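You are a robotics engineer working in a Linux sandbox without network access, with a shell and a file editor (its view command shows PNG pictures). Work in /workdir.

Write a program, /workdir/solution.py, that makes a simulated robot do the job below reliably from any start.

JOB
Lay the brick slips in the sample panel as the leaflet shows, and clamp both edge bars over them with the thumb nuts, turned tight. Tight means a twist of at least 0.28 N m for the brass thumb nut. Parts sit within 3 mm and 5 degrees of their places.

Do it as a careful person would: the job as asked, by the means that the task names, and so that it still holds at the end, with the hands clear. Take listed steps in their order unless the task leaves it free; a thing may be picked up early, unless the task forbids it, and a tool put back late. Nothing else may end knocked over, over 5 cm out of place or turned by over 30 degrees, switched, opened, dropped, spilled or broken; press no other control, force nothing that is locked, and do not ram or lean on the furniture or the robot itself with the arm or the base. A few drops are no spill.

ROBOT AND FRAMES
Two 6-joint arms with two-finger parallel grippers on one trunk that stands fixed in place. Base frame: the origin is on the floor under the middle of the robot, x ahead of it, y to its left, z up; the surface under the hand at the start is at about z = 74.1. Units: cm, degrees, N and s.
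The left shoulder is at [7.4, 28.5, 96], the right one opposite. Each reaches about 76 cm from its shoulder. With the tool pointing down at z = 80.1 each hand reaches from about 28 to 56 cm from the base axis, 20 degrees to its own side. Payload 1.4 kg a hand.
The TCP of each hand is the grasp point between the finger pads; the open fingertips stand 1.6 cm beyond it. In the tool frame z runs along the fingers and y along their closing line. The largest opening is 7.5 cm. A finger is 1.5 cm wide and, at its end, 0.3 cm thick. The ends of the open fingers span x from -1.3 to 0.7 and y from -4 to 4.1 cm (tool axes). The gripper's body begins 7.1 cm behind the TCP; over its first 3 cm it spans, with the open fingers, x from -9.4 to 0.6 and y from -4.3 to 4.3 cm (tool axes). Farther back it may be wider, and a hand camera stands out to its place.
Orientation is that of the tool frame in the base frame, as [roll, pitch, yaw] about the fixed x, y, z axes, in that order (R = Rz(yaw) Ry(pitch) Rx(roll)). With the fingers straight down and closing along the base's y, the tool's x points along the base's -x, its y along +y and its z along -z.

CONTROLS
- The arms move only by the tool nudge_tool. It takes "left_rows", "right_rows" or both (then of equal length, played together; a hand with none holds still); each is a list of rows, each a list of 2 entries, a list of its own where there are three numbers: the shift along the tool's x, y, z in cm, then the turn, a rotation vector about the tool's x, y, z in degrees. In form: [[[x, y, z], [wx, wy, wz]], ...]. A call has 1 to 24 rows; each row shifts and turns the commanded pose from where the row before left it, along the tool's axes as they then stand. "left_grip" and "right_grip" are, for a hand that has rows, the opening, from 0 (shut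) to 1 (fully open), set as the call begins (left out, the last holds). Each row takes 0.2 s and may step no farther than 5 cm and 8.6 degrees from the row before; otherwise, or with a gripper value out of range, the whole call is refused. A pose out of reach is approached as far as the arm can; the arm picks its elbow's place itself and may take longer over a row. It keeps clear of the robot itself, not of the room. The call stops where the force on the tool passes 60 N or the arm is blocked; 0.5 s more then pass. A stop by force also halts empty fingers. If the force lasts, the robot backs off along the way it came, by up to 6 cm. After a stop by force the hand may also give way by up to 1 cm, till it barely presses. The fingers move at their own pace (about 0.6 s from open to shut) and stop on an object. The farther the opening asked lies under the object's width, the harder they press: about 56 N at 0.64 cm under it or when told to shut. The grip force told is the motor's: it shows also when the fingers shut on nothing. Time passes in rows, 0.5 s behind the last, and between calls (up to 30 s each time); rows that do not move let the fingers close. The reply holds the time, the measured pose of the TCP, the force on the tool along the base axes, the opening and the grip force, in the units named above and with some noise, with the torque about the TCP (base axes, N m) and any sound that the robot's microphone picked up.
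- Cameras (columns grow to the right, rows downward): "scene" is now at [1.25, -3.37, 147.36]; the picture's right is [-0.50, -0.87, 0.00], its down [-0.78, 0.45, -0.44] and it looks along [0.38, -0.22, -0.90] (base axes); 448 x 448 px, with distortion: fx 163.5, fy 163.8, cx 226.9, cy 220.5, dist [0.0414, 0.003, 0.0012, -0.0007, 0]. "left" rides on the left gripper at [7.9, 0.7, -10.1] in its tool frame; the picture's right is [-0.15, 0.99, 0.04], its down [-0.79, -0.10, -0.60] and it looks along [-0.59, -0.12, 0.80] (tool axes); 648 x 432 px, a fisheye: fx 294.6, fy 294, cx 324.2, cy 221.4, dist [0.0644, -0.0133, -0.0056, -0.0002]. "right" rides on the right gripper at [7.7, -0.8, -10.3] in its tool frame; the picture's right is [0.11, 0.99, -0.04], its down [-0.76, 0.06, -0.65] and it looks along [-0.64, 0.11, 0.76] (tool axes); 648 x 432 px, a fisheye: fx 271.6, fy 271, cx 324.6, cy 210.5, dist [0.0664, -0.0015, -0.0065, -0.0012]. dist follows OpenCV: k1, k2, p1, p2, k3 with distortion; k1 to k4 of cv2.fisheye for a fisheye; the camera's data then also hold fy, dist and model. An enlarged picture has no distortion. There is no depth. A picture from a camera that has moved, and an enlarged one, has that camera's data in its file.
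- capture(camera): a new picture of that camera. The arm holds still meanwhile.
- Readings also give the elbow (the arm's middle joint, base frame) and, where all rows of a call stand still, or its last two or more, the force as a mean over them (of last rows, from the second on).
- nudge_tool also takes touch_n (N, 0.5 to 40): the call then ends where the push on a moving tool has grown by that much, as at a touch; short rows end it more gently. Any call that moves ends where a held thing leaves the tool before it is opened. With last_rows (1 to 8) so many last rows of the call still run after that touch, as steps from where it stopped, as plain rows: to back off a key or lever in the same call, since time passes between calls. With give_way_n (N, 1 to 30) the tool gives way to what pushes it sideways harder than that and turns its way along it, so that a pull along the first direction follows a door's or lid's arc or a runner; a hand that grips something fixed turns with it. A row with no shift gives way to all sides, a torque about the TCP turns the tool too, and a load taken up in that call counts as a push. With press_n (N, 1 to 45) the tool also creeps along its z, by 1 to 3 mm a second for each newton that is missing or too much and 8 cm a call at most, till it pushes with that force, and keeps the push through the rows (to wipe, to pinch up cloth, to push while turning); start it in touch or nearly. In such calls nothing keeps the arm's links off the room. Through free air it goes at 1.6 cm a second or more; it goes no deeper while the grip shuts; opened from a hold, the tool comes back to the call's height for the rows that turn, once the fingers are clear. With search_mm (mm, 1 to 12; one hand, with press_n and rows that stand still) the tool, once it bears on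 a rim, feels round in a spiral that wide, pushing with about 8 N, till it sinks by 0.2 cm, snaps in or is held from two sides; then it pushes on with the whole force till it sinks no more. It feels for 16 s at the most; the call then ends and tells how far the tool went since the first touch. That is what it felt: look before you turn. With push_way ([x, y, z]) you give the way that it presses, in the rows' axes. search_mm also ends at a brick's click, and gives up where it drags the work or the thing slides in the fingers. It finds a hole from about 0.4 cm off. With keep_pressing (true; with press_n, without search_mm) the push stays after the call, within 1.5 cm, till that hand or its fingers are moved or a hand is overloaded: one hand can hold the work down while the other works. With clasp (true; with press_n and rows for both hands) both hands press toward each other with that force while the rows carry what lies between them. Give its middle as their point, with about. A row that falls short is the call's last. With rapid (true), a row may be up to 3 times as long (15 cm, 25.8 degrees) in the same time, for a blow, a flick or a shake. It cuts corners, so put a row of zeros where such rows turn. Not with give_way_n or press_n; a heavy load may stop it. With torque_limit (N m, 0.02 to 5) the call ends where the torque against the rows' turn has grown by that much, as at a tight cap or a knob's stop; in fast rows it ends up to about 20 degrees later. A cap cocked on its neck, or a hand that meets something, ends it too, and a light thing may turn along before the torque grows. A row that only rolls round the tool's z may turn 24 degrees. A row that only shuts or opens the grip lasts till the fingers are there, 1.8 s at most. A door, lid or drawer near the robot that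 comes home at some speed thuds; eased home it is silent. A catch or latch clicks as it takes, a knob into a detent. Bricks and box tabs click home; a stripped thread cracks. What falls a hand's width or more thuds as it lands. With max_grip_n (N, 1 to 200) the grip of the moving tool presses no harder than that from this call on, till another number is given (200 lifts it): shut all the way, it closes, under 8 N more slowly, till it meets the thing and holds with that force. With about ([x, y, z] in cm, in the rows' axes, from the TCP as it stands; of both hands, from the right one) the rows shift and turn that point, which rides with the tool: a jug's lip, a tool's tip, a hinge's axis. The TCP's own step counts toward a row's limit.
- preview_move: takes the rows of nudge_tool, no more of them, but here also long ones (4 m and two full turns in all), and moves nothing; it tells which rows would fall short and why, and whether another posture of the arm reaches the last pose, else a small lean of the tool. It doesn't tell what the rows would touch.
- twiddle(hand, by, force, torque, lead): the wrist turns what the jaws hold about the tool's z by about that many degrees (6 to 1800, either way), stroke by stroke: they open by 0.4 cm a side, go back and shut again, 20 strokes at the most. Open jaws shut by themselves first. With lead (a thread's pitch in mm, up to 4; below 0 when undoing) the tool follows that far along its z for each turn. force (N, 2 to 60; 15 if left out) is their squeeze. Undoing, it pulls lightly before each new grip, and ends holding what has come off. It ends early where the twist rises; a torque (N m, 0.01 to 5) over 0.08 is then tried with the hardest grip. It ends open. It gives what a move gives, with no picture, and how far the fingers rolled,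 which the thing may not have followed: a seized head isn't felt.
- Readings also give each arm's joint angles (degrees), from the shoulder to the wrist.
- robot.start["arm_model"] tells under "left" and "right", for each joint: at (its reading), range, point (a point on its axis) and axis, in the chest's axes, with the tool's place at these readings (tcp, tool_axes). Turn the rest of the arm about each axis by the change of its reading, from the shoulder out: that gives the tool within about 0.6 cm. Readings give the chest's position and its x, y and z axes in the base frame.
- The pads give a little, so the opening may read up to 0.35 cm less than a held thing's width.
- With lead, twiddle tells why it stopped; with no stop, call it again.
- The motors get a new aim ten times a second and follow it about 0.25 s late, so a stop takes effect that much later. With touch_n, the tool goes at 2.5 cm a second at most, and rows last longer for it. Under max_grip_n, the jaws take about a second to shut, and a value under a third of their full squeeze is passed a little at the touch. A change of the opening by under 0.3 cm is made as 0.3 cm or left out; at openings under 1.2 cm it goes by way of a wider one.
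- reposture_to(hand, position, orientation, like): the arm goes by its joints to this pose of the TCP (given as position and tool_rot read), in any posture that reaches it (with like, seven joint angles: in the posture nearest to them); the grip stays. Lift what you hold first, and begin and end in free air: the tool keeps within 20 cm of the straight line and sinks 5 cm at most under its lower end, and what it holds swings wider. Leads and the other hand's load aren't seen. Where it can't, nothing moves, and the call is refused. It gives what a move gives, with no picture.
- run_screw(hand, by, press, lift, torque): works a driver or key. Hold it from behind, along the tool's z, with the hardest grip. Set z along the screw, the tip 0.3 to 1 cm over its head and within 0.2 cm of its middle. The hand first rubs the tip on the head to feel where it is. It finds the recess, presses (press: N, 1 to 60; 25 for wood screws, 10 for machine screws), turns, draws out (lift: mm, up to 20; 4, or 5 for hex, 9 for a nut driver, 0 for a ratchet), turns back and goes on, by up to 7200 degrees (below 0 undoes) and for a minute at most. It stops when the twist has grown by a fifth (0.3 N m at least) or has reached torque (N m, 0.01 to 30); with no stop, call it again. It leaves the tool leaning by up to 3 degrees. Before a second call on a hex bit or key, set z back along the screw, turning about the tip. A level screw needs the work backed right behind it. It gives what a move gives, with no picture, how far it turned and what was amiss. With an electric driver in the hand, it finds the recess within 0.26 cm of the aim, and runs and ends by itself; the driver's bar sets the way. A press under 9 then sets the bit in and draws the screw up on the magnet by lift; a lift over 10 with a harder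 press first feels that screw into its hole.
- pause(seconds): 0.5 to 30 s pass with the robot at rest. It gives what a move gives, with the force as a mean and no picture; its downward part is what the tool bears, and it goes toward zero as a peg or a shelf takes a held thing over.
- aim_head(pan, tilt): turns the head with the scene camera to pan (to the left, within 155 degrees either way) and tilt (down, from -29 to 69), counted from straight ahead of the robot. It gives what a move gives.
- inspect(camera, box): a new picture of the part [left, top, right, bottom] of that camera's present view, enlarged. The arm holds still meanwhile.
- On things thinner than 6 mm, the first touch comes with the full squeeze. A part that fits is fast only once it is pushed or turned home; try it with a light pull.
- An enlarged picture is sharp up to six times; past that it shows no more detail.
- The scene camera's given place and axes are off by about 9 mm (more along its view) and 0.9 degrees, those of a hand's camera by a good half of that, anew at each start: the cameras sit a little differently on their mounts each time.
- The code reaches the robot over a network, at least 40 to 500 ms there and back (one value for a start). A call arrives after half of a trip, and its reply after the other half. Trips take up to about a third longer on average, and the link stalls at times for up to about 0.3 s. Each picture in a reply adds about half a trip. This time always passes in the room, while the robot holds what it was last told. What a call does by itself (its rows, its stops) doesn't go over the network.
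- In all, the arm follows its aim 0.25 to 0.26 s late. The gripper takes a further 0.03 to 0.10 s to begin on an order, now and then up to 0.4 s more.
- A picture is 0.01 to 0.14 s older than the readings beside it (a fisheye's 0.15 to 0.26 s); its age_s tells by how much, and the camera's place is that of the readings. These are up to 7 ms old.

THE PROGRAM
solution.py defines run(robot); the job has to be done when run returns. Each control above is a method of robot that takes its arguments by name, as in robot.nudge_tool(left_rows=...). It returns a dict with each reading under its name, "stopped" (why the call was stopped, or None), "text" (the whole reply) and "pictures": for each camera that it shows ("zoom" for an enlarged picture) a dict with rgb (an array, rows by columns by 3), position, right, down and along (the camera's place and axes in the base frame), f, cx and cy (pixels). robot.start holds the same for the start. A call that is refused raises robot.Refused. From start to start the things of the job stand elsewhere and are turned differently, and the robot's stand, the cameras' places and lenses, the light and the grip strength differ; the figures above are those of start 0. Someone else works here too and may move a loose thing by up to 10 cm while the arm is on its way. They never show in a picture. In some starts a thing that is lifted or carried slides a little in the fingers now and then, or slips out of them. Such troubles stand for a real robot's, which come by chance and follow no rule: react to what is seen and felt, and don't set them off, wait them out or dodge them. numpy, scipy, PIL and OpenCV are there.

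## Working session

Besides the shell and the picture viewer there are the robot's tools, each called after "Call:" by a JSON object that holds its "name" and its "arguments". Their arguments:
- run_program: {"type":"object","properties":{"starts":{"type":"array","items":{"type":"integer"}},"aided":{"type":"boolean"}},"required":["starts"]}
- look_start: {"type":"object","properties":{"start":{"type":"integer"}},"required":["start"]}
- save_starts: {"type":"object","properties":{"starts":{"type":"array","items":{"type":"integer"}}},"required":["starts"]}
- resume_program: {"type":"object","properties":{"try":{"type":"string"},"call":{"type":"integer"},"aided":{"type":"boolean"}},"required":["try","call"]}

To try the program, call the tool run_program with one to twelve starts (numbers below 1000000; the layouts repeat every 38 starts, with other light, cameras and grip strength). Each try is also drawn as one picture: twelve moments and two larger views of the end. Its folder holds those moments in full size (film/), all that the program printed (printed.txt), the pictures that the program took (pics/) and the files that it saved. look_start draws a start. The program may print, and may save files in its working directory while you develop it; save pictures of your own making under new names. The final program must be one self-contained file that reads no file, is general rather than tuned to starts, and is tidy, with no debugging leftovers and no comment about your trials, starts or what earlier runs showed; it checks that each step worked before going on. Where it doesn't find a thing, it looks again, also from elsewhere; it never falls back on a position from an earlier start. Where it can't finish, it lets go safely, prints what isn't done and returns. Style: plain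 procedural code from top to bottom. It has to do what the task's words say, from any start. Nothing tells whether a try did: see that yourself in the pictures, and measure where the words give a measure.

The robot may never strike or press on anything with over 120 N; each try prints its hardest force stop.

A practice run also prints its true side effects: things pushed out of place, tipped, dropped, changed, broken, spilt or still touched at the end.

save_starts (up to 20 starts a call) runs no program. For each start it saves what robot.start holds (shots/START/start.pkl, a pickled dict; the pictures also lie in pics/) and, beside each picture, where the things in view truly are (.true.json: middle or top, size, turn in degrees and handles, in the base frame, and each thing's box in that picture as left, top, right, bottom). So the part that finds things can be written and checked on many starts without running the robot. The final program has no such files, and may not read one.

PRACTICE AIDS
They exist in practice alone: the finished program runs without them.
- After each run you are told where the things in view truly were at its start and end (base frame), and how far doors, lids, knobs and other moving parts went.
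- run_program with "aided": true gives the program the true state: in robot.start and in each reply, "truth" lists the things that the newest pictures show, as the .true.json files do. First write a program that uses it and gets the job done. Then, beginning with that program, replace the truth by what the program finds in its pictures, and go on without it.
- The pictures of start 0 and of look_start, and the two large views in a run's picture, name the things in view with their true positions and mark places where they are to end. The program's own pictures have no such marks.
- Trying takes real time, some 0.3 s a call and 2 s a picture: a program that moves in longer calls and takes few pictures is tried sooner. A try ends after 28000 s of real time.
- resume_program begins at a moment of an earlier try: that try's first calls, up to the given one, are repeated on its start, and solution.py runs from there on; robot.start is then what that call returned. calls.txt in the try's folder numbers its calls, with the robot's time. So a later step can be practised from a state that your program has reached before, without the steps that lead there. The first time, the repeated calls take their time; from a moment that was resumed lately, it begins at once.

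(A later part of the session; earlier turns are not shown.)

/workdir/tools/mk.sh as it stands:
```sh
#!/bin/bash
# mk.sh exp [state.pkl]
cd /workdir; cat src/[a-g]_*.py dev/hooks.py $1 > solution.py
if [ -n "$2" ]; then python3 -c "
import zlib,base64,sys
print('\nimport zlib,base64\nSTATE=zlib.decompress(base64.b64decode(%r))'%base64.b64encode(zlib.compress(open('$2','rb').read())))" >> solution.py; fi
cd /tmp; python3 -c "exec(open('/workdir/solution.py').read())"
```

```bash
cd /workdir && cat src/f_skills.py; cat dev/hooks.py
```

```text
# ---------------------------------------------------------------- handling parts

FOUND = 0.42


def fit_panel(picture, hand, guess):
    """The panel's pose as this arm sees it. Glare may hide most of its edges: then it is enough
    that a wider search ends at the same pose."""
    near = apply(inv(guess), hand_pose(hand)[:3, 3])
    first, score = fit(picture, guess, panel_edges, (0.2, 0.2, 0.2, 0.4, 0.4, 0.5), near)
    if score > 0.3:
        return first
    panel, score = fit(picture, guess, panel_edges, (0.7, 0.7, 0.2, 0.4, 0.4, 1), near)
    if score < (0.2 if is_within(gap(first, panel), 0.1, 0.1, 0.3) else 0.33):
        raise Trouble("the panel is not where it was")
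    return panel


def sight_part(robot, hand, part, shift, turn, other_guesses=()):
    """Brings a loose part's pose up to date from the hand's camera. On the panel it may lie aslant."""
    kind, picture, tilt = part["kind"], look(robot, hand), 0.4
    if is_perched(part) and kind != "thumb nut":
        tilt, other_guesses = 4, [at_rest(kind, ground_under(part["pose"]), balance) for balance in ((2, 0), (-2, 0), (0, 1.2), (0, -1.2))]
    spread = np.array([shift, shift, 0.15 + 0.2 * shift, tilt, tilt, turn])
    fits = []
    for widening in (1, 1.6, 2.5, 0.5):
        fits += [fit_part(picture, kind, guess, widening * spread) for guess in (part["pose"], *other_guesses)]
        T, score = max(fits, key=lambda found: found[1])
        if score > 0.6:
            break
    part["pose"] = T
    if score < FOUND or is_seated(part):
        forget(part)
        raise Trouble(f"the {kind} is not where it was")


def check_grip(hand, kind):
    """A nut on its rim may also be held by its faces."""
    widths = size_of(kind)[1:3 if kind == "thumb nut" else 2]
    if np.abs(arms[hand]["opening"] + 0.12 - widths).min() > 0.45:
        raise Trouble(f"the {kind} is not in the fingers")


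def sight_load(robot, hand, high_up=False):
    """Measures how the part sits in the fingers. The smallest change that explains the picture
    is taken, the more so close to the panel: a turn between the pads first, then a slide. Gives
    the picture, with the part masked."""
    load, picture = arms[hand]["load"], look(robot, hand)
    kind, pads = load["kind"], apply(inv(load["pose"]), FINGERTIP - (0, 0, 0.4))
    check_grip(hand, kind)
    changes = [((0.006, 0.003, 0.003, 0.05, 2, 0.05), 0), ((0.25, 0.05, 0.18, 0.4, 3, 0.3), 0.005 if high_up else 0.06),
               ((1.2, 0.1, 0.5, 1.5, 8, 0.5), 0.08)]
    if kind == "thumb nut":
        changes[1:] = [((0.2, 0.2, 0.05, 0.5, 0.5, 0), 0.04)]
    best, seen = 0.25, hand_pose(hand) @ load["pose"]
    foot_shows = seen[2, 3] > table_height() + 2 * world["scale"]
    for spread, margin in changes:
        T, score = fit_part(picture, kind, hand_pose(hand) @ load["pose"], spread, pads, foot_shows)
        if score > best + margin:
            best, seen = score, T
        if best > max(load["score"] - 0.12, 0.52) and (margin or not high_up):
            break
    if best < 0.3 and kind != "thumb nut":
        raise Trouble(f"the {kind} sits badly in the fingers")
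    load.update(pose=inv(hand_pose(hand)) @ seen, score=max(load["score"], best))
    blot(picture, apply(seen, corners(kind)), 4)
    return picture


def approach(robot, hand, part, grip):
    """Brings the open hand just over a loose part, by sight. Tells whether the grip still suits:
    the part may lie out of reach after all, and a nut on its rim, or upside down, which looks
    like upright from straight above."""
    expected, stances = part["pose"], []
    if part["kind"] == "thumb nut":
        on_rim = pose(turn=xyz(z=np.arange(0, 360, 20))) @ stance(90)
        stances = ground_under(expected) @ ([*on_rim, stance(180)] + [stance(0)] * (tipping(expected) == 90))

    def suits():
        return length(gap(expected, part["pose"])[3:]) < 15 and readings_for(hand, part["pose"] @ grip)[1] > 0.2

    travel(robot, hand, raised(expected @ grip, 6), opening_for(part["kind"]))
    sight_part(robot, hand, part, 0.8, 3, stances)
    if suits():
        move(robot, hand, raised(part["pose"] @ grip, 2.2))
        sight_part(robot, hand, part, 0.25, 1)
    return suits()


def grasp(robot, hand, part, grip):
    """Goes down round the part below the hand and shuts the fingers on it."""
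    kind, goal = part["kind"], part["pose"] @ grip
    settle(robot, hand, raised(goal, 2.2), 0.25, 1.2, 1.5)
    move(robot, hand, goal, touch_n=25)
    for across in (0.6, 0.2 if kind == "thumb nut" else 0.35):
        too_low = max(gap(hand_pose(hand), goal)[2], 0)
        settle(robot, hand, raised(goal, -too_low - 0.15), across, 0.32, 2, 5)
    if not is_within(gap(hand_pose(hand), raised(goal, -0.3)), 0.6, 0.65, 3):
        raise Trouble(f"the fingers do not get round the {kind}")
    set_opening(robot, hand, 0)
    check_grip(hand, kind)


def pick_up(robot, hand, part, grip):
    grasp(robot, hand, part, grip)
    held = inv(hand_pose(hand)) @ part["pose"]
    held[1, 3] = 0
    arms[hand]["load"] = {"kind": part["kind"], "pose": held, "score": 0, "stance": stance(tipping(part["pose"]))}
    forget(part)
    move(robot, hand, raised(hand_pose(hand), 4))
    sight_load(robot, hand, high_up=True)


def open_and_leave(robot, hand, width):
    """Takes the strain off the arm, opens just enough to let go, and rises."""
    send(robot, hand, [arms[hand]["read"]] * 5, width + 0.45)
    arms[hand]["load"] = None
    move(robot, hand, raised(hand_pose(hand), 5.5))


def line_up(robot, hand, panel, target, across):
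    """Brings the held part to a pose in free air, given in the panel's frame, by sight. Gives
    the panel's pose as last seen."""
    load = arms[hand]["load"]
    move(robot, hand, panel @ target @ inv(load["pose"]))
    for _ in range(4):
        panel = fit_panel(sight_load(robot, hand), hand, panel)
        miss = gap(hand_pose(hand) @ load["pose"], panel @ target)
        if is_within(miss, across, 0.4, 3) and abs(miss[5]) * size_of(load["kind"])[0] < 100 * across:
            break
        settle(robot, hand, panel @ target @ inv(load["pose"]), 0.8 * across, 0.33, 0.6, 4)
    return panel


def carry_over(robot, hand, target):
    """Brings the held part well above a pose in the panel's frame. Gives the panel's pose as seen."""
    load = arms[hand]["load"]
    travel(robot, hand, world["panel"] @ raised(target, 3.8) @ inv(load["pose"]))
    panel = fit_panel(sight_load(robot, hand, high_up=True), hand, world["panel"])
    settle(robot, hand, panel @ raised(target, 3.8) @ inv(load["pose"]), 0.25, 0.9, 1)
    return panel


def sight_seated(robot, hand, kind, panel, target, doubt):
    """Looks at a part just let go. Gives the panel's pose, the part's pose on it, and whether
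    resting on the pocket's rim explains the picture better, by doubt, than lying flat. The dark
    gap round a flat slip may make it look wider, as if it lay higher."""
    picture = look(robot, hand)
    around = dict(picture, usable=picture["usable"].copy())
    blot(around, apply(panel @ target, corners(kind, 0.3)), 2)
    panel = fit_panel(around, hand, panel)
    stances = [(np.eye(4), 0), (pose(xyz(z=0.35)), 0)]
    for out in [(1, 0, 0), (-1, 0, 0), (0, 1, 0), (0, -1, 0)] * (kind != "edge bar"):
        slope = np.degrees(0.74 / abs(size_of(kind) @ out))
        stances.append((pose(0.42 * np.array(out) + (0, 0, 0.37), slope * np.cross(out, (0, 0, 1))), doubt))
    fits = [fit_part(picture, kind, panel @ target @ stance, (0.1, 0.1, 0.02, 0.1, 0.1, 0.6), loose=False) for stance, _ in stances]
    best = np.argmax([score - handicap for (_, score), (_, handicap) in zip(fits, stances)])
    if fits[best][1] < 0.3:
        raise Trouble(f"the {kind} is not seen in its place")
    perched = best > 1
    return panel, inv(panel) @ fits[best if perched else 0][0], perched


def bed_in(robot, hand, seat, panel, target, grip):
    """Rubs a slip to and fro under the fingertips, which takes it off its pocket's rim, and checks
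    that a slip or bar lies flat in its seat."""
    kind, T, way = SEATS[seat][0], target, (panel @ target)[:3, 0]
    touch = raised(grip, size_of(kind)[2] - apply(grip, FINGERTIP)[2])
    for doubt in (0.12, 0.18, 0.25):
        if kind != "edge bar":
            set_opening(robot, hand, 0)
            draw(robot, hand, panel @ T @ touch, [far * way / length(way) for far in (0.8, -1.6)])
        panel, T, perched = sight_seated(robot, hand, kind, panel, target, doubt)
        if not perched:
            world["seated"][seat] = T
            return
        way = gap(panel @ T, panel @ target)[:3] * [1, 1, 0]
    raise Trouble(f"the {kind} rests on the rim of its pocket")


def seat_load(robot, hand, seat, target):
    """Lowers the held slip or bar into its seat and lets go. Where it doesn't go in, the aim is
    moved a little, first along its length, which the camera measures worst."""
    load = arms[hand]["load"]
    kind, panel = load["kind"], carry_over(robot, hand, target)
    mouth, across = (2.35, 0.1) if kind == "edge bar" else (1.3, 0.14)
    for aside in ((0, 0), (0, 0), (0.25, 0), (-0.25, 0), (0, 0.2), (0, -0.2), (0.5, 0), (-0.5, 0)):
        aim = target @ pose(xyz(*aside))
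        panel = line_up(robot, hand, panel, raised(aim, mouth), across)
        # With a deep grip the fingertips come down on the ribs before the slip reaches the floor.
        tips = apply(inv(load["pose"]), finger_points(0))[:, 2].min()
        rest = 0 if kind == "edge bar" else max(0.75 * world["scale"] - tips, 0)
        for above in [*np.linspace(mouth, rest - 0.1, round(2 * mouth) + 1)[1:], rest - 0.1]:
            goal = panel @ raised(aim, above) @ inv(load["pose"])
            if not move(robot, hand, goal, touch_n=25) or gap(goal, hand_pose(hand))[2] > 0.7:
                break
        panel = fit_panel(sight_load(robot, hand), hand, panel)
        miss = apply(inv(panel @ target) @ hand_pose(hand) @ load["pose"], corners(kind)[:4]) - corners(kind)[:4]
        if miss[:, 2].max() < rest + 0.35 and np.abs(miss[:, :2].mean(0)).max() < 0.35 + length(aside):
            break
    else:
        move(robot, hand, raised(hand_pose(hand), 4))
        raise Trouble(f"the {kind} does not go into its place")
    open_and_leave(robot, hand, size_of(kind)[1])
    bed_in(robot, hand, seat, panel, target, inv(load["pose"]))


def set_down(robot, hand, spot):
    """Puts the held part on a free spot of the table."""
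    load = arms[hand]["load"]
    travel(robot, hand, raised(spot, 4) @ inv(load["pose"]))
    check_grip(hand, load["kind"])
    with suppress(Trouble):
        sight_load(robot, hand)
    move(robot, hand, raised(spot, 1.5) @ inv(load["pose"]))
    move(robot, hand, raised(spot, -0.3) @ inv(load["pose"]), touch_n=25)
    world["parts"].append({"kind": load["kind"], "pose": ground_under(spot) @ stance(tipping(spot))})
    open_and_leave(robot, hand, size_of(load["kind"])[1] + 1)


def draw(robot, hand, touch, shifts, force=7):
    """Presses the shut fingers down at a pose, draws them along and rises. Gives how far they went."""
    arm, ramp = arms[hand], 1 + force // 2
    move(robot, hand, raised(touch, 1.2))
    move(robot, hand, raised(touch, -0.2), touch_n=25)
    going = send(robot, hand, [arm["aim"]] * ramp, push=xyz(z=-force))
    for shift in shifts:
        aims = [pose(share * shift) @ arm["aim"] for share in np.linspace(0, 1, int(5 + length(shift) / 0.7))]
        going = going and send(robot, hand, aims, push=force * (0.6 * shift / length(shift) - xyz(z=1)))
    send(robot, hand, [arm["aim"]] * ramp)
    gone = apply(hand_pose(hand) - touch, FINGERTIP) * [1, 1, 0]
    move(robot, hand, raised(hand_pose(hand), 5.5))
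    return gone


def slide(robot, hand, part, press, shift):
    """Draws a part over the table under the shut fingers, if it lies as expected. Where they might
    slip off it, they go only a little way."""
    expected = part["pose"]
    travel(robot, hand, raised(expected @ press, 5), 0)
    sight_part(robot, hand, part, 0.8, 3)
    before = part["pose"]
    if length(gap(expected, before)[3:]) > 15:
        return
    force = 7 if slant(before @ press) < 35 else 14 + 2 * world["failures"]
    if slant(before @ press) > PAD_TILT + 3:
        shift = shift * 1.5 / length(shift)
    drawn = dict(part, pose=pose(draw(robot, hand, before @ press, [shift], force)) @ before)
    sight_part(robot, hand, drawn, 1.0, 8)
    part["pose"] = drawn["pose"]
    if length(gap(before, part["pose"])[:2]) < 0.3 * length(shift):
        raise Trouble(f"the {part['kind']} does not slide")


# ---------------------------------------------------------------- the thumb nuts

# The twist that counts as tight and the twist aimed at, in N m beyond that of a nut running free.
TIGHT, TWIST_AIM = 0.3, 0.4
# The least and the most turning that brings a nut down on its bar.
NUT_RUN = (1100, 2900)
NUT_GRIP = tip_pose((-0.25, 0, 0.65))


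def round_nut(hand, nut, turns):
    """The hand's poses round a nut at these angles."""
    return nut @ pose(turn=xyz(z=turns)) @ inv(arms[hand]["load"]["pose"])


def widest_stroke(hand, nut, grip):
    """The longest run of angles, clockwise, through which the hand turns easily round a nut.
    Where it begins, the hand also has to get well above the stud."""
    turns = np.arange(360, -180, -6)
    low, high = (strain(hand, raised(nut, above) @ pose(turn=xyz(z=turns)) @ grip, opening_for("thumb nut")) for above in (0.4, 3))
    windows = [slice(first, first + count) for first in range(60) for count in (25, 21, 17, 13, 9, 5)]
    costs = [low[window].max() + min(high[window.start], 9) + 150 / len(low[window]) for window in windows]
    return turns[windows[np.argmin(costs)]]


def swing(robot, hand, nut, turns, opening, **options):
    aims = link_poses(hand, readings_for(hand, round_nut(hand, nut, turns))[0])[-1]
    return send(robot, hand, aims, opening, **options)


def start_nut(robot, hand, seat, turns):
    """Sets the held nut on its stud and turns it until a light pull does not lift it off. Gives
    the pose of its seat as this arm sees it."""
    arm, target = arms[hand], seat_pose(seat) @ pose(turn=(0, 0, turns[0]))
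    panel = carry_over(robot, hand, target)
    for aside in [(0, 0)] * 3 + [(0.25, 0), (-0.25, 0), (0, 0.25), (0, -0.25)]:
        panel = line_up(robot, hand, panel, pose((*aside, 1.6)) @ target, 0.12)
        nut = panel @ pose(xyz(*aside)) @ seat_pose(seat)
        for above in (1.1, 0.8, 0.55, 0.3):
            move(robot, hand, round_nut(hand, raised(nut, above), turns[0]), touch_n=25)
            height = gap(nut, hand_pose(hand) @ arm["load"]["pose"])[2]
            if above + 0.3 < height < 1.25:
                break
        swing(robot, hand, raised(nut, height), turns, 0, push=xyz(z=-2.5), torque_limit=0.4)
        pressed = hand_pose(hand) @ arm["load"]["pose"]
        send(robot, hand, [raised(arm["read"], 0.6)] * 8, push=xyz(z=6.5))
        rise = gap(pressed, hand_pose(hand) @ arm["load"]["pose"])[2]
        send(robot, hand, [arm["read"]] * 4)
        if rise < 0.6 and length(gap(nut, pressed)[:2]) < 0.85:
            return panel @ seat_pose(seat)
        swing(robot, hand, raised(nut, 2.2), np.r_[[turns[-1]] * 3, turns[::-1]], 0)
    raise Trouble("the thumb nut does not take the thread")


def fresh_grip(robot, hand, nut, turns):
    """Opens round a nut, turns back to the start of the stroke, shuts again and takes up the play."""
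    now = turns[length(gap(hand_pose(hand), round_nut(hand, nut, turns))[:, 3:]).argmin()]
    easing = np.sin(np.linspace(0, np.pi / 2, int(5 + (turns[0] - now) / 14))) ** 2
    set_opening(robot, hand, opening_for("thumb nut"))
    swing(robot, hand, nut, now + (turns[0] - now) * easing, opening_for("thumb nut"), rapid=True)
    settle(robot, hand, round_nut(hand, nut, turns[0]), 0.4, 0.45, 3, 3)
    swing(robot, hand, nut, turns[0] - np.r_[0, 0, 0, 0, 3], 0)
    check_grip(hand, "thumb nut")


def tighten(robot, hand, nut, turns, running):
    """Turns a nut on in small steps until the twist is reached. Pads that slip on its rim bite
    again a little farther on. Tells whether it is tight."""
    fresh_grip(robot, hand, nut, turns)
    twists = [0, 0]
    for turn in np.arange(turns[0] - 5, max(turns[-1], turns[0] - 60), -2.5):
        swing(robot, hand, nut, [turn], 0)
        twists.append(arms[hand]["twist"] - running)
        steady = np.convolve(twists, np.ones(3) / 3, "valid")
        runs_free = len(steady) > 4 and steady.max() < 0.1
        if steady[-1] > TWIST_AIM or runs_free:
            break
    return steady.max() > TIGHT


def run_down(robot, hand, seat, nut, turns, turned):
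    """Runs a nut, already turned so far, down its stud stroke by stroke and turns it tight."""
    arm, running = arms[hand], []
    arm["load"] = {"kind": "thumb nut", "pose": inv(NUT_GRIP)}
    part = {"kind": "thumb nut", "pose": world["panel"] @ seat_pose(seat)}
    world["parts"].append(part)
    try:
        for turned in range(turned, NUT_RUN[1], np.ptp(turns)):
            fresh_grip(robot, hand, nut, turns)
            if turned < NUT_RUN[0]:
                free = swing(robot, hand, nut, turns[2::2], 0, torque_limit=0.35, rapid=True)
            else:
                free = swing(robot, hand, nut, turns[1:], 0, torque_limit=0.22)
            if free and arm["twist"] < np.median(running + [arm["twist"]]) + 0.12:
                running.append(arm["twist"])
            elif tighten(robot, hand, nut, turns, np.median(running or [0.1])):
                forget(part)
                world["seated"][seat] = seat_pose(seat)
                return
        raise Trouble("the thumb nut does not come tight")
    finally:
        open_and_leave(robot, hand, opening_for("thumb nut"))


def screw_on(robot, hand, seat):
    """Screws the held nut onto its stud."""
    load = arms[hand]["load"]
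    load["pose"] = pose(load["pose"][:3, 3]) @ DOWN
    turns = widest_stroke(hand, world["panel"] @ seat_pose(seat), inv(load["pose"]))
    run_down(robot, hand, seat, start_nut(robot, hand, seat, turns), turns, np.ptp(turns))


def finish_in_place(robot, hand, seat, target, grip):
    """Goes back to a part that lies at its seat, and beds it in or turns it tight."""
    kind = SEATS[seat][0]
    if kind == "thumb nut":
        turns = widest_stroke(hand, world["panel"] @ seat_pose(seat), NUT_GRIP)
        target, grip = seat_pose(seat), pose(turn=(0, 0, turns[0])) @ NUT_GRIP
    travel(robot, hand, raised(world["panel"] @ target @ grip, 5.5), opening_for(kind))
    panel = fit_panel(look(robot, hand), hand, world["panel"])
    if kind == "thumb nut":
        for above in (3, 0.3):
            settle(robot, hand, raised(panel @ target @ grip, above), 0.3, 0.5, 2)
        run_down(robot, hand, seat, panel @ target, turns, NUT_RUN[0])
    else:
        bed_in(robot, hand, seat, panel, target, grip)



# ======== development hooks (never part of the final file)
import pickle, sys, time, os
np.set_printoptions(suppress=True, precision=2, linewidth=170)
_LOG = open('out.txt', 'w'); _FITS = []; _N = [0]; _LAST = {}
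def log(*a):
    print('[%d t%.0f]' % (_N[0], _LAST.get('t', 0)), *a, file=_LOG); _LOG.flush()
class Spy:
    def __init__(s, r): s.r = r; s.start = r.start; s.Refused = r.Refused
    def __getattr__(s, n):
        def f(**k):
            rep = getattr(s.r, n)(**k); _N[0] += 1
            for key in ('t', 'truth'):
                if key in rep: _LAST[key] = rep[key]
            if 't' in rep: _LAST['rep'] = rep
            if rep.get('stopped'): log('STOP', n, rep['stopped'])
            for key in rep:
                if 'sound' in key or 'heard' in key or 'reach' in key: log('SOUND', key, rep[key])
            if n == 'inspect' and k['camera'] == 'scene':
                p = dict(rep['pictures']['zoom']); p['rgb'] = cv2.imencode('.png', p['rgb'])[1]
                pickle.dump(dict(n=_N[0], box=k['box'], pic=p, truth=rep.get('truth')), open('scene.pkl', 'ab'))
            return rep
        return f
def overlay(picture, T, model, text='', guess=None):
    im = picture['rgb'][..., ::-1].copy(); im[picture['usable'] == 0] //= 2
    for TT, col in ((guess, (255, 80, 0)), (T, (0, 200, 0))):
        if TT is None: continue
        E = model(apply(inv(TT), picture['camera'][:3, 3]))
        for p in project(picture, apply(TT, E[:, :3])):
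            if np.abs(p).max() < 2000: cv2.circle(im, (int(p[0] * 16), int(p[1] * 16)), 12 if TT is T else 6, col, -1, cv2.LINE_AA, 4)
    cv2.putText(im, text, (100, im.shape[0] - 10), 0, .6, (0, 255, 255), 2)
    return im
_fit = fit
def fit(picture, guess, model, spread, pivot=(0, 0, 0), tint=None):
    T, s = _fit(picture, guess, model, spread, pivot, tint)
    who = sys._getframe(1).f_code.co_name; loc = sys._getframe(1).f_locals
    if picture.get('model') == 'fisheye':
        meta = {k: v for k, v in picture.items() if k not in ('rgb', 'channels', 'usable')}
        pickle.dump(dict(i=len(_FITS), who=who, up=sys._getframe(2).f_code.co_name, meta=meta, key=picture['rgb'][100:300:20, 200:400:20].tobytes(), usable=cv2.imencode('.png', picture['usable'])[1],
                         guess=guess, spread=spread, pivot=pivot, T=T, s=s, kind=loc.get('kind'), loose=loc.get('loose'), scale=world['scale'], seated=dict(world['seated'])), open('cases.pkl', 'ab'))
    if picture.get('model') == 'fisheye':
        d = gap(pose(pivot), inv(guess) @ T @ pose(pivot))
        log('   fit#%d' % len(_FITS), who, '%.2f' % s, d)
        _FITS.append(0)
        pickle.dump(cv2.imencode('.jpg', overlay(picture, T, model, '#%d %s %.2f' % (len(_FITS) - 1, who, s)), [1, 85])[1], open('fits.pkl', 'ab'))
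    return T, s
NAMES = {'yellow brick slip': 'yellow slip', 'red brick slip': 'red slip', 'brown half slip': 'half slip', 'edge bar': 'edge bar', 'brass thumb nut': 'thumb nut'}
def tpose(t): return pose(t['centre'][:2] + [t['foot_top_z'][0]], (0, 0, t['yaw'] + (90 if t['name'] == 'edge bar' else 0)))
def true_world(tr):
    tr = list({(t['name'], tuple(t['centre'])): t for t in tr if 'centre' in t}.values())
    pan = [t for t in tr if t['name'] == 'sample panel'][0]
    _LAST['pan'] = pan; world['panel'] = tpose(pan); world['table height'] = world['panel'][2, 3]; world.setdefault('scale', pan['size'][0] / 45.2); world.setdefault('seated', {})
    world['parts'] = [dict(kind=NAMES[t['name']], pose=tpose(t)) for t in tr if t['name'] in NAMES and t['foot_top_z'][0] < table_height() + .5]
    H = np.zeros(MAP_SHAPE); P = np.concatenate([map_points(), H[..., None]], -1)
    for t in tr:
        if t['name'] not in NAMES and t is not pan:
            q = np.abs(apply(inv(tpose(t)), P)); s = np.array(t['size']); ins = (q[..., 0] < s[0] / 2) & (q[..., 1] < s[1] / 2)
            H = np.maximum(H, ins * s[2] * ((1 - q[..., 1] / (s[1] / 2)) if 'leaflet' in t['name'] else 1))
    world['clutter'] = H; world['table'] = P[..., 0] > 17
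def true_off(kind, t):
    for x in _LAST.get('truth') or []:
        if x['name'] == 'sample panel': _LAST['pan'] = x
    c = [x for x in _LAST.get('truth') or [] if NAMES.get(x['name']) == kind]
    if not c or 'pan' not in _LAST: return None
    return min([np.r_[apply(inv(tpose(_LAST['pan'])), x['centre']) - t[:3, 3] - (0, 0, size_of(kind)[2] / 2), x['tilt']] for x in c], key=lambda v: length(v[:3]))
def _wrap(name, after):
    f = globals()[name]
    def g(*a, **k):
        n = _N[0]
        try: r = f(*a, **k)
        except Trouble as e: log('TROUBLE in', name, e); raise
        after(r, _N[0] - n, *a, **k); return r
    globals()[name] = g
_wrap('settle', lambda r, n, robot, h, goal, *a, **k: n and log('  settle', r, n, gap(hand_pose(h), goal)))
_wrap('move', lambda r, n, robot, h, goal, **k: log('  move', gap(hand_pose(h), goal), 'lead', gap(arms[h]['read'], arms[h]['aim'])[:3], _LAST['rep'][h + '_force']))
_wrap('line_up', lambda r, n, robot, h, p, t, *a: log('  lined', n, gap(t, inv(r) @ hand_pose(h) @ arms[h]['load']['pose']), 'true', true_off(arms[h]['load']['kind'], t)))
_wrap('pick_up', lambda r, n, robot, h, part, grip: log('PICKED', h, part['kind'], n, 'vs plan', gap(np.eye(4), grip @ arms[h]['load']['pose']), 'open', arms[h]['opening'], size_of(part['kind'])[1]))
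_wrap('seat_load', lambda r, n, robot, h, seat, t: log('SEATED', h, seat, n, gap(t, world['seated'][seat]) if seat in world['seated'] else None, 'true', true_off(SEATS[seat][0], t)))
_wrap('swing', lambda r, n, robot, h, nut, turns, op, **k: log('  swing', r, n, '%.0f' % turns[-1], gap(round_nut(h, nut, turns[-1]), hand_pose(h)), 'Tz', arms[h]['twist'], arms[h]['opening'], _LAST['rep'][h + '_force']))
_wrap('start_nut', lambda r, n, robot, h, seat, turns: log('STARTED', h, seat, n, turns[0], turns[-1], 'true', true_off('thumb nut', seat_pose(seat))))
_wrap('screw_on', lambda r, n, robot, h, seat: log('SCREWED', h, seat, n))
_wrap('slide', lambda r, n, robot, h, part, press, shift: log('SLID', h, part['kind'], n, shift, part['pose'][:2, 3]))
_wrap('set_down', lambda r, n, robot, h, spot: log('SETDOWN', h, n, spot[:2, 3]))
_wrap('travel', lambda r, n, robot, h, goal, *a: log('  travel', h, n, goal[:3, 3], arms[h]['joints'].round()))
_wrap('solve_errors', lambda r, n, h: log('CALIBRATED', h, '%.3f' % world['scale'], arms[h]['errors'].round(1)))
_wrap('sight_seated', lambda r, n, robot, h, kind, p, t, d: r[2] and log('PERCHED', gap(t, r[1]), 'true', true_off(kind, t)))
_adv = advance
def advance(robot, kind):
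    pickle.dump((_N[0], {k: v for k, v in world.items() if k not in ('heights', 'heights with margin', 'room', 'views', 'backdrop')}, {h: {k: v for k, v in a.items() if k != 'sights'} for h, a in arms.items()}), gzip.open('states.pkl.gz', 'ab'))
    log('ADVANCE', kind)
    return _adv(robot, kind)
import gzip

def _parts(): return [(p['kind'][0], p['pose'][:2, 3].round(1).tolist(), *(['perched'] if p.get('perched') else [])) for p in world['parts']]
_wrap('survey', lambda r, n, robot: log('SURVEY', sorted(world['seated']), world['panel'][:3, 3], _parts(), 'MISSING' * any(map(is_missing, KINDS))))
_wrap('search', lambda r, n, robot, place: log('SEARCH', place, n, _parts()))
_wrap('gauge', lambda r, n, robot: log('GAUGED', '%.3f' % world['scale'], table_height()))
_wrap('return_to', lambda r, n, robot, part, seat: log('RETURNED', seat))
_wrap('seat_one', lambda r, n, robot, kind: None)
_wrap('tighten', lambda r, n, robot, h, nut, turns, running: log('TIGHTEN', r, n, running, arms[h]['twist']))
_wrap('draw', lambda r, n, robot, h, *a: log('  DRAWN', r))
def true_nuts(): return [(np.round(x['centre'], 1).tolist(), round(x['tilt'])) for x in _LAST.get('truth') or [] if x['name'] == 'brass thumb nut']
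_sp = sight_part; _fp = fit_part
def sight_part(robot, h, part, *a):
    global fit, fit_part
    if part['kind'] != 'thumb nut': return _sp(robot, h, part, *a)
    got = []
    def rec(picture, *b):
        r = _fp(picture, *b); got.append((r[1], r[0], picture)); return r
    keep, fit, fit_part, guess = fit, _fit, rec, part['pose']
    try: _sp(robot, h, part, *a)
    finally:
        fit, fit_part = keep, _fp
        s, T, picture = max(got, key=lambda g: g[0])
        log('NUTSEEN', tipping(T), ground_under(T)[:3, 3] - (0, 0, table_height()), turn_of(ground_under(T))[2].round(), '#%d' % len(_FITS), ' '.join('%.2f' % max([g[0] for g in got if tipping(g[1]) == k] + [0]) for k in (0, 90, 180)), true_nuts())
        meta = {k: v for k, v in picture.items() if k not in ('rgb', 'channels', 'usable')}
        pickle.dump(dict(i=len(_FITS), meta=meta, rgb=cv2.imencode('.png', picture['rgb'])[1], usable=cv2.imencode('.png', picture['usable'])[1], guess=guess, T=T, s=s, scale=world['scale']), open('nutcases.pkl', 'ab'))
        _FITS.append(0)
        pickle.dump(cv2.imencode('.jpg', overlay(picture, T, nut_edges, '#%d nut %d %.2f' % (len(_FITS) - 1, tipping(T), s)), [1, 85])[1], open('fits.pkl', 'ab'))
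```

```bash
cd /workdir && sed -i "s/\*(\['perched'\] if p.get('perched') else \[\])/*(['perched'] if is_perched(p) else [])/" dev/hooks.py && tools/mk.sh exp/dr.py
```

```text
(no output)
```

Call:
{"name": "run_program", "arguments": {"starts": [501,502,503,504,505,506,507,508], "aided": true}}

```text
start 501: the program ran to its end; ended at 614 s after 327 calls; force stops 0; side effects: bp buff0 was dropped, not set down; picture: runs/068_start501/film.png
truly, at the start (base frame, cm): sample panel middle [43.5, -17.2, 76.9], turned -91.0 degrees; yellow brick slip middle [34.7, 12.3, 75.3], turned 177.0 degrees; yellow brick slip middle [36.7, -48.0, 75.3], turned -6.0 degrees; red brick slip middle [39.4, 21.4, 75.3], turned -174.0 degrees; red brick slip middle [34.2, -57.3, 75.3], turned -5.0 degrees; brown half slip middle [59.6, 12.8, 75.3], turned -80.0 degrees; brown half slip middle [55.1, 30.5, 75.3], turned 1.0 degrees; brown half slip middle [58.3, -37.6, 75.3], turned -96.0 degrees; brown half slip middle [66.0, -51.1, 75.3], turned -109.0 degrees; edge bar middle [28.5, -7.2, 75.1], turned 1.0 degrees; edge bar middle [27.9, -30.4, 75.1], turned 1.0 degrees; brass thumb nut middle [57.6, -28.0, 75.3], turned 177.0 degrees; brass thumb nut middle [58.8, -0.4, 75.3], turned 112.0 degrees; fence nut middle [48.1, 44.9, 75.3], turned -71.0 degrees
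truly, at the end (base frame, cm): sample panel middle [43.5, -17.2, 76.9], turned -91.0 degrees; yellow brick slip middle [35.6, 11.1, 75.3], turned -179.0 degrees; yellow brick slip middle [43.3, -28.0, 76.6], turned 89.0 degrees; red brick slip middle [39.4, 21.5, 75.3], turned -174.0 degrees; red brick slip middle [34.2, -57.3, 75.3], turned -5.0 degrees; brown half slip middle [59.6, 12.8, 75.3], turned -80.0 degrees; brown half slip middle [55.1, 30.5, 75.3], turned 1.0 degrees; brown half slip middle [58.3, -37.6, 75.3], turned -96.0 degrees; brown half slip middle [66.0, -51.1, 75.3], turned -109.0 degrees; edge bar middle [28.5, -7.2, 75.1], turned 1.0 degrees; edge bar middle [27.9, -30.4, 75.1], turned 1.0 degrees; brass thumb nut middle [57.6, -28.0, 75.3], turned 177.0 degrees; brass thumb nut middle [58.8, -0.4, 75.3], turned 112.0 degrees; cross screwdriver middle [32.6, 55.2, 76.1], turned 43.0 degrees
A step failed: the fingers do not get round the yellow slip.
A step failed: the fingers do not get round the yellow slip.
A step failed: the fingers do not get round the yellow slip.
A step failed: the fingers do not get round the yellow slip.
A step failed: the fingers do not get round the yellow slip.
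A step failed: the fingers do not get round the yellow slip.
A step failed: the fingers do not get round the yellow slip.
Giving up: the step failed 8 times.
Not done: 1 x yellow slip, 2 x red slip, 4 x half slip, 2 x edge bar, 2 x thumb nut

start 502: the program ran to its end; ended at 1223 s after 682 calls; force stops 0; side effects: bp buff0 was dropped, not set down; picture: runs/068_start502/film.png
truly, at the start (base frame, cm): sample panel middle [45.0, -17.1, 75.9], turned -78.0 degrees; yellow brick slip middle [51.0, -57.0, 74.5], turned -10.0 degrees; yellow brick slip middle [43.0, -48.5, 74.5], turned 5.0 degrees; red brick slip middle [38.9, 9.3, 74.5], turned -161.0 degrees; red brick slip middle [32.9, 26.3, 74.5], turned -77.0 degrees; brown half slip middle [59.8, 10.7, 74.5], turned -8.0 degrees; brown half slip middle [57.2, 25.9, 74.5], turned -20.0 degrees; brown half slip middle [64.5, -48.3, 74.5], turned 122.0 degrees; brown half slip middle [70.0, -60.6, 74.5], turned 6.0 degrees; edge bar middle [28.8, -9.3, 74.3], turned 8.0 degrees; edge bar middle [32.0, -35.5, 74.3], turned 8.0 degrees; brass thumb nut middle [67.0, -29.5, 74.5], turned 4.0 degrees; brass thumb nut middle [59.6, -8.0, 74.5], turned -83.0 degrees; fence nut middle [44.5, 44.1, 74.6], turned -105.0 degrees; cross screwdriver middle [29.3, 51.1, 75.3], turned 112.0 degrees
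truly, at the end (base frame, cm): sample panel middle [45.0, -17.1, 75.9], turned -77.0 degrees; yellow brick slip middle [42.9, -7.8, 75.6], turned 103.0 degrees; yellow brick slip middle [47.1, -26.5, 75.6], turned -78.0 degrees; red brick slip middle [38.9, -18.5, 75.6], turned -77.0 degrees; red brick slip middle [51.2, -15.7, 75.6], turned -78.0 degrees; brown half slip middle [48.1, -1.7, 75.6], turned -77.0 degrees; brown half slip middle [41.9, -32.5, 75.6], turned 103.0 degrees; brown half slip middle [35.7, -4.3, 75.6], turned -78.0 degrees; brown half slip middle [54.3, -29.7, 75.6], turned -78.0 degrees; edge bar middle [40.7, 2.4, 76.8], turned 102.0 degrees; edge bar middle [49.3, -36.6, 76.8], turned 102.0 degrees; brass thumb nut middle [67.8, -29.3, 74.5], turned 1.0 degrees; brass thumb nut middle [59.6, -8.0, 74.5], turned -83.0 degrees; cross screwdriver middle [29.3, 51.1, 75.3], turned 112.0 degrees

start 503: the program ran to its end; ended at 2627 s after 1033 calls; force stops 0; side effects: none; picture: runs/068_start503/film.png
truly, at the start (base frame, cm): sample panel middle [33.7, -26.0, 75.8], turned -95.0 degrees; yellow brick slip middle [26.9, 21.5, 74.3], turned -103.0 degrees; yellow brick slip middle [34.5, 4.3, 74.3], turned 168.0 degrees; red brick slip middle [24.3, -74.2, 74.3], turned 99.0 degrees; red brick slip middle [26.1, -56.7, 74.3], turned -12.0 degrees; brown half slip middle [52.8, 17.8, 74.3], turned 90.0 degrees; brown half slip middle [36.6, 15.6, 74.3], turned 100.0 degrees; brown half slip middle [50.3, -47.7, 74.3], turned -75.0 degrees; brown half slip middle [46.7, -64.7, 74.3], turned 120.0 degrees; edge bar middle [18.5, -14.1, 74.0], turned -5.0 degrees; edge bar middle [16.9, -38.9, 74.0],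 turned -4.0 degrees; brass thumb nut middle [56.4, -6.1, 74.3], turned -13.0 degrees; brass thumb nut middle [51.0, -30.5, 74.3], turned -32.0 degrees; leaflet middle [68.6, -30.4, 86.0], turned -98.0 degrees
truly, at the end (base frame, cm): sample panel middle [33.7, -26.0, 75.8], turned -95.0 degrees; yellow brick slip middle [34.6, -15.2, 75.6], turned -95.0 degrees; yellow brick slip middle [32.8, -37.0, 75.6], turned 85.0 degrees; red brick slip middle [26.5, -25.5, 75.6], turned -95.0 degrees; red brick slip middle [40.9, -26.7, 75.6], turned 85.0 degrees; brown half slip middle [27.9, -8.9, 75.6], turned -95.0 degrees; brown half slip middle [42.3, -10.3, 75.6], turned 85.0 degrees; brown half slip middle [39.5, -43.1, 75.6], turned -95.0 degrees; brown half slip middle [25.1, -41.9, 75.6], turned 85.0 degrees; edge bar middle [35.6, -3.3, 76.9], turned 85.0 degrees; edge bar middle [22.2, -51.4, 75.4], turned 71.0 degrees; brass thumb nut middle [56.4, -6.1, 74.3], turned -13.0 degrees; brass thumb nut middle [51.0, -30.5, 74.3], turned -32.0 degrees; cross screwdriver middle [34.6, 51.8, 75.0], turned 93.0 degrees
A step failed: the arm did not arrive.
A step failed: no loose edge bar is in sight.
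A step failed: no loose edge bar is in sight.
A step failed: no loose edge bar is in sight.
A step failed: the edge bar is not where it was.
A step failed: no loose edge bar is in sight.
A step failed: no loose edge bar is in sight.
A step failed: no loose edge bar is in sight.
A step failed: no loose edge bar is in sight.
Giving up: the step failed 8 times.
Not done: 1 x edge bar, 2 x thumb nut

start 504: the program ran to its end; ended at 1244 s after 739 calls; force stops 0; side effects: none; picture: runs/068_start504/film.png
truly, at the start (base frame, cm): sample panel middle [39.5, -21.8, 76.2], turned -97.0 degrees; yellow brick slip middle [36.7, 7.6, 74.8], turned -24.0 degrees; yellow brick slip middle [29.0, -52.8, 74.8], turned 2.0 degrees; red brick slip middle [39.1, 21.6, 74.8], turned 17.0 degrees; red brick slip middle [35.7, -64.5, 74.8], turned 150.0 degrees; brown half slip middle [64.8, -0.9, 74.8], turned 143.0 degrees; brown half slip middle [60.5, 13.5, 74.8], turned 179.0 degrees; brown half slip middle [49.3, -55.0, 74.8], turned 168.0 degrees; brown half slip middle [56.0, -63.6, 74.8], turned 63.0 degrees; edge bar middle [24.6, -11.4, 74.6], turned -2.0 degrees; edge bar middle [23.1, -35.3, 74.6], turned -9.0 degrees; brass thumb nut middle [59.7, -24.7, 74.8], turned 84.0 degrees; brass thumb nut middle [52.8, -21.5, 74.8], turned 126.0 degrees; fence nut middle [47.5, 37.7, 74.8], turned -110.0 degrees; fence nut middle [50.6, 44.0, 74.8], turned -132.0 degrees; cross screwdriver middle [34.7, 49.8, 75.6], turned 53.0 degrees
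truly, at the end (base frame, cm): sample panel middle [39.5, -21.8, 76.2], turned -97.0 degrees; yellow brick slip middle [40.7, -12.3, 75.9], turned -97.0 degrees; yellow brick slip middle [38.3, -31.4, 75.9], turned 83.0 degrees; red brick slip middle [33.2, -21.0, 75.9], turned 83.0 degrees; red brick slip middle [45.8, -22.6, 75.9], turned -97.0 degrees; brown half slip middle [47.6, -8.1, 75.9], turned 83.0 degrees; brown half slip middle [34.9, -6.8, 75.9], turned 83.0 degrees; brown half slip middle [44.1, -37.0, 75.9], turned 83.0 degrees; brown half slip middle [31.5, -35.5, 75.9], turned -97.0 degrees; edge bar middle [37.5, -39.4, 77.1], turned -96.0 degrees; edge bar middle [23.1, -35.3, 74.6], turned -9.0 degrees; brass thumb nut middle [59.7, -24.7, 74.8], turned 84.0 degrees; brass thumb nut middle [52.8, -21.5, 74.8], turned 126.0 degrees; cross screwdriver middle [34.7, 49.8, 75.6], turned 53.0 degrees
A step failed: the fingers do not get round the edge bar.
A step failed: the fingers do not get round the edge bar.
A step failed: the fingers do not get round the edge bar.
A step failed: the fingers do not get round the edge bar.
A step failed: the fingers do not get round the edge bar.
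A step failed: the fingers do not get round the edge bar.
A step failed: the fingers do not get round the edge bar.
Giving up: the step failed 8 times.
Not done: 2 x edge bar, 2 x thumb nut

start 505: the program ran to its end; ended at 1922 s after 1003 calls; force stops 0; side effects: none; picture: runs/068_start505/film.png
truly, at the start (base frame, cm): sample panel middle [47.9, -13.1, 75.8], turned 95.0 degrees; yellow brick slip middle [43.7, 36.0, 74.4], turned -169.0 degrees; yellow brick slip middle [51.6, -48.9, 74.4], turned -92.0 degrees; red brick slip middle [39.1, 17.7, 74.4], turned 10.0 degrees; red brick slip middle [41.3, -62.6, 74.4], turned 88.0 degrees; brown half slip middle [55.1, 17.4, 74.4], turned 80.0 degrees; brown half slip middle [76.2, 23.4, 74.4], turned -64.0 degrees; brown half slip middle [67.7, -38.8, 74.4], turned 163.0 degrees; brown half slip middle [68.9, -54.4, 74.4], turned 98.0 degrees; edge bar middle [31.5, 0.7, 74.1], turned 3.0 degrees; edge bar middle [31.6, -23.3, 74.1], turned 7.0 degrees; brass thumb nut middle [65.3, 24.3, 74.4], turned 105.0 degrees; brass thumb nut middle [62.5, -15.3, 74.4], turned -110.0 degrees
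truly, at the end (base frame, cm): sample panel middle [47.9, -13.1, 75.8], turned 95.0 degrees; yellow brick slip middle [46.9, -2.7, 75.6], turned 96.0 degrees; yellow brick slip middle [49.0, -23.3, 75.6], turned 95.0 degrees; red brick slip middle [54.8, -12.5, 75.6], turned 95.0 degrees; red brick slip middle [41.0, -13.8, 75.6], turned -85.0 degrees; brown half slip middle [39.5, 1.8, 75.6], turned -85.0 degrees; brown half slip middle [53.1, 3.1, 75.6], turned 95.0 degrees; brown half slip middle [42.5, -29.2, 75.6], turned 95.0 degrees; brown half slip middle [56.1, -28.0, 75.6], turned 96.0 degrees; edge bar middle [45.9, 8.4, 76.9], turned 95.0 degrees; edge bar middle [49.9, -34.6, 76.9], turned 96.0 degrees; brass thumb nut middle [65.3, 24.3, 74.4], turned 105.0 degrees; brass thumb nut middle [62.5, -15.3, 74.4], turned -110.0 degrees; cross screwdriver middle [31.8, 53.8, 75.1], turned 45.0 degrees
A step failed: the yellow slip does not go into its place.
A step failed: the half slip is not where it was.
A step failed: the half slip is not where it was.
A step failed: no loose half slip is in sight.
A step failed: no loose half slip is in sight.
A step failed: the edge bar is not where it was.
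A step failed: the edge bar is not where it was.
A step failed: the edge bar is not where it was.

start 506: the program ran to its end; ended at 1537 s after 727 calls; force stops 0; side effects: bp half1 was dropped, not set down; picture: runs/068_start506/film.png
truly, at the start (base frame, cm): sample panel middle [45.6, -23.0, 77.1], turned -91.0 degrees; yellow brick slip middle [39.8, 6.3, 75.5], turned -1.0 degrees; yellow brick slip middle [35.8, -52.0, 75.5], turned -3.0 degrees; red brick slip middle [41.0, 24.9, 75.5], turned -3.0 degrees; red brick slip middle [34.4, -64.0, 75.5], turned 23.0 degrees; brown half slip middle [63.9, 8.4, 75.5], turned -12.0 degrees; brown half slip middle [38.9, 15.1, 75.5], turned -16.0 degrees; brown half slip middle [57.2, -51.5, 75.5], turned 179.0 degrees; brown half slip middle [61.1, -65.5, 75.5], turned 151.0 degrees; edge bar middle [31.0, -10.1, 75.2], turned -1.0 degrees; edge bar middle [29.9, -34.6, 75.2], turned -1.0 degrees; brass thumb nut middle [66.8, 1.1, 75.5], turned 102.0 degrees; brass thumb nut middle [60.6, -9.5, 75.5], turned -25.0 degrees; cross screwdriver middle [36.3, 57.4, 76.2], turned 86.0 degrees; fence nut middle [50.3, 44.6, 75.4], turned -48.0 degrees; fence nut middle [49.6, 38.6, 75.4], turned -98.0 degrees
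truly, at the end (base frame, cm): sample panel middle [45.6, -23.0, 77.1], turned -91.0 degrees; yellow brick slip middle [45.8, -12.1, 76.8], turned 89.0 degrees; yellow brick slip middle [45.4, -34.1, 76.8], turned -91.0 degrees; red brick slip middle [38.4, -22.9, 76.8], turned -91.0 degrees; red brick slip middle [52.7, -23.2, 76.8], turned 89.0 degrees; brown half slip middle [37.9, -39.2, 76.8], turned 89.0 degrees; brown half slip middle [38.8, -6.4, 76.8], turned -91.0 degrees; brown half slip middle [53.1, -6.8, 76.8], turned -91.0 degrees; brown half slip middle [52.4, -39.7, 76.8], turned 89.0 degrees; edge bar middle [45.1, -45.9, 78.1], turned -91.0 degrees; edge bar middle [46.2, -0.2, 78.1], turned 89.0 degrees; brass thumb nut middle [66.8, 1.1, 75.5], turned 102.0 degrees; brass thumb nut middle [60.6, -9.5, 75.5], turned -25.0 degrees; cross screwdriver middle [36.3, 57.4, 76.2], turned 86.0 degrees
A step failed: the fingers do not get round the red slip.
A step failed: the fingers do not get round the red slip.
A step failed: the half slip is not where it was.

start 507: the program ran to its end; ended at 334 s after 171 calls; force stops 0; side effects: none; picture: runs/068_start507/film.png
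truly, at the start (base frame, cm): sample panel middle [37.0, -15.6, 76.0], turned -89.0 degrees; yellow brick slip middle [30.4, -57.3, 74.5], turned -167.0 degrees; yellow brick slip middle [22.0, -29.7, 74.5], turned -89.0 degrees; red brick slip middle [33.2, 15.2, 74.5], turned -178.0 degrees; red brick slip middle [30.9, 23.3, 74.5], turned 179.0 degrees; brown half slip middle [33.6, 33.8, 74.5], turned -66.0 degrees; brown half slip middle [51.4, 30.1, 74.5], turned 95.0 degrees; brown half slip middle [60.7, -40.9, 74.5], turned 7.0 degrees; brown half slip middle [48.5, -56.7, 74.5], turned 157.0 degrees; edge bar middle [21.8, -5.0, 74.2], turned 1.0 degrees; edge bar middle [31.9, -45.1, 74.2], turned 88.0 degrees; brass thumb nut middle [50.0, 11.8, 74.5], turned 2.0 degrees; brass thumb nut middle [57.3, -48.1, 74.5], turned -123.0 degrees; leaflet middle [67.3, -10.7, 86.8], turned -80.0 degrees; fence nut middle [38.7, 45.7, 74.4], turned -84.0 degrees
truly, at the end (base frame, cm): sample panel middle [37.0, -15.6, 76.0], turned -89.0 degrees; yellow brick slip middle [37.2, -26.0, 75.7], turned 91.0 degrees; yellow brick slip middle [22.0, -29.7, 74.5], turned -89.0 degrees; red brick slip middle [33.2, 15.2, 74.5], turned -178.0 degrees; red brick slip middle [30.9, 23.3, 74.5], turned 179.0 degrees; brown half slip middle [33.6, 33.8, 74.5], turned -66.0 degrees; brown half slip middle [51.4, 30.1, 74.5], turned 95.0 degrees; brown half slip middle [60.7, -40.9, 74.5], turned 7.0 degrees; brown half slip middle [48.5, -56.7, 74.5], turned 157.0 degrees; edge bar middle [21.8, -5.0, 74.2], turned 1.0 degrees; edge bar middle [28.0, -59.5, 74.2], turned 90.0 degrees; brass thumb nut middle [50.0, 11.8, 74.5], turned 2.0 degrees; brass thumb nut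 middle [57.3, -48.1, 74.5], turned -123.0 degrees; cross screwdriver middle [23.1, 63.2, 75.3], turned 57.0 degrees; fence nut middle [37.6, 52.9, 74.4], turned -135.0 degrees; fence nut middle [38.7, 45.7, 74.4], turned -84.0 degrees
A step failed: no yellow slip can be reached.
A step failed: no yellow slip can be reached.
A step failed: no yellow slip can be reached.
A step failed: no yellow slip can be reached.
A step failed: no yellow slip can be reached.
A step failed: no yellow slip can be reached.
A step failed: no yellow slip can be reached.
A step failed: no yellow slip can be reached.
Giving up: the step failed 8 times.
Not done: 1 x yellow slip, 2 x red slip, 4 x half slip, 2 x edge bar, 2 x thumb nut

start 508: the program ran to its end; ended at 1117 s after 664 calls; force stops 0; side effects: bp half3 was dropped, not set down; picture: runs/068_start508/film.png
truly, at the start (base frame, cm): sample panel middle [42.3, -9.8, 75.6], turned -82.0 degrees; yellow brick slip middle [35.8, 39.4, 74.2], turned -157.0 degrees; yellow brick slip middle [34.4, -42.2, 74.2], turned -1.0 degrees; red brick slip middle [41.4, 22.3, 74.2], turned -15.0 degrees; red brick slip middle [32.6, -60.5, 74.2], turned -78.0 degrees; brown half slip middle [56.7, 21.8, 74.2], turned 90.0 degrees; brown half slip middle [55.7, 37.4, 74.2], turned 94.0 degrees; brown half slip middle [58.4, -44.4, 74.2], turned -19.0 degrees; brown half slip middle [45.3, -53.3, 74.2], turned 123.0 degrees; edge bar middle [25.1, 2.0, 74.0], turned -2.0 degrees; edge bar middle [26.8, -20.3, 74.0], turned 3.0 degrees; brass thumb nut middle [47.6, 36.0, 74.2], turned 89.0 degrees; brass thumb nut middle [58.2, -31.7, 74.2], turned 163.0 degrees
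truly, at the end (base frame, cm): sample panel middle [42.3, -9.8, 75.6], turned -82.0 degrees; yellow brick slip middle [41.0, -0.1, 75.4], turned 98.0 degrees; yellow brick slip middle [43.7, -19.5, 75.4], turned 98.0 degrees; red brick slip middle [48.6, -8.9, 75.4], turned -82.0 degrees; red brick slip middle [36.0, -10.7, 75.4], turned 98.0 degrees; brown half slip middle [46.6, 5.6, 75.4], turned -82.0 degrees; brown half slip middle [33.9, 3.8, 75.4], turned 98.0 degrees; brown half slip middle [50.7, -23.4, 75.4], turned 98.0 degrees; brown half slip middle [38.1, -25.1, 75.4], turned -82.0 degrees; edge bar middle [39.4, 10.3, 76.6], turned 98.0 degrees; edge bar middle [45.2, -29.9, 76.6], turned -82.0 degrees; brass thumb nut middle [47.4, 36.0, 74.2], turned 90.0 degrees; brass thumb nut middle [58.2, -31.7, 74.2], turned 163.0 degrees; cross screwdriver middle [34.0, 68.9, 75.0], turned 27.0 degrees
```

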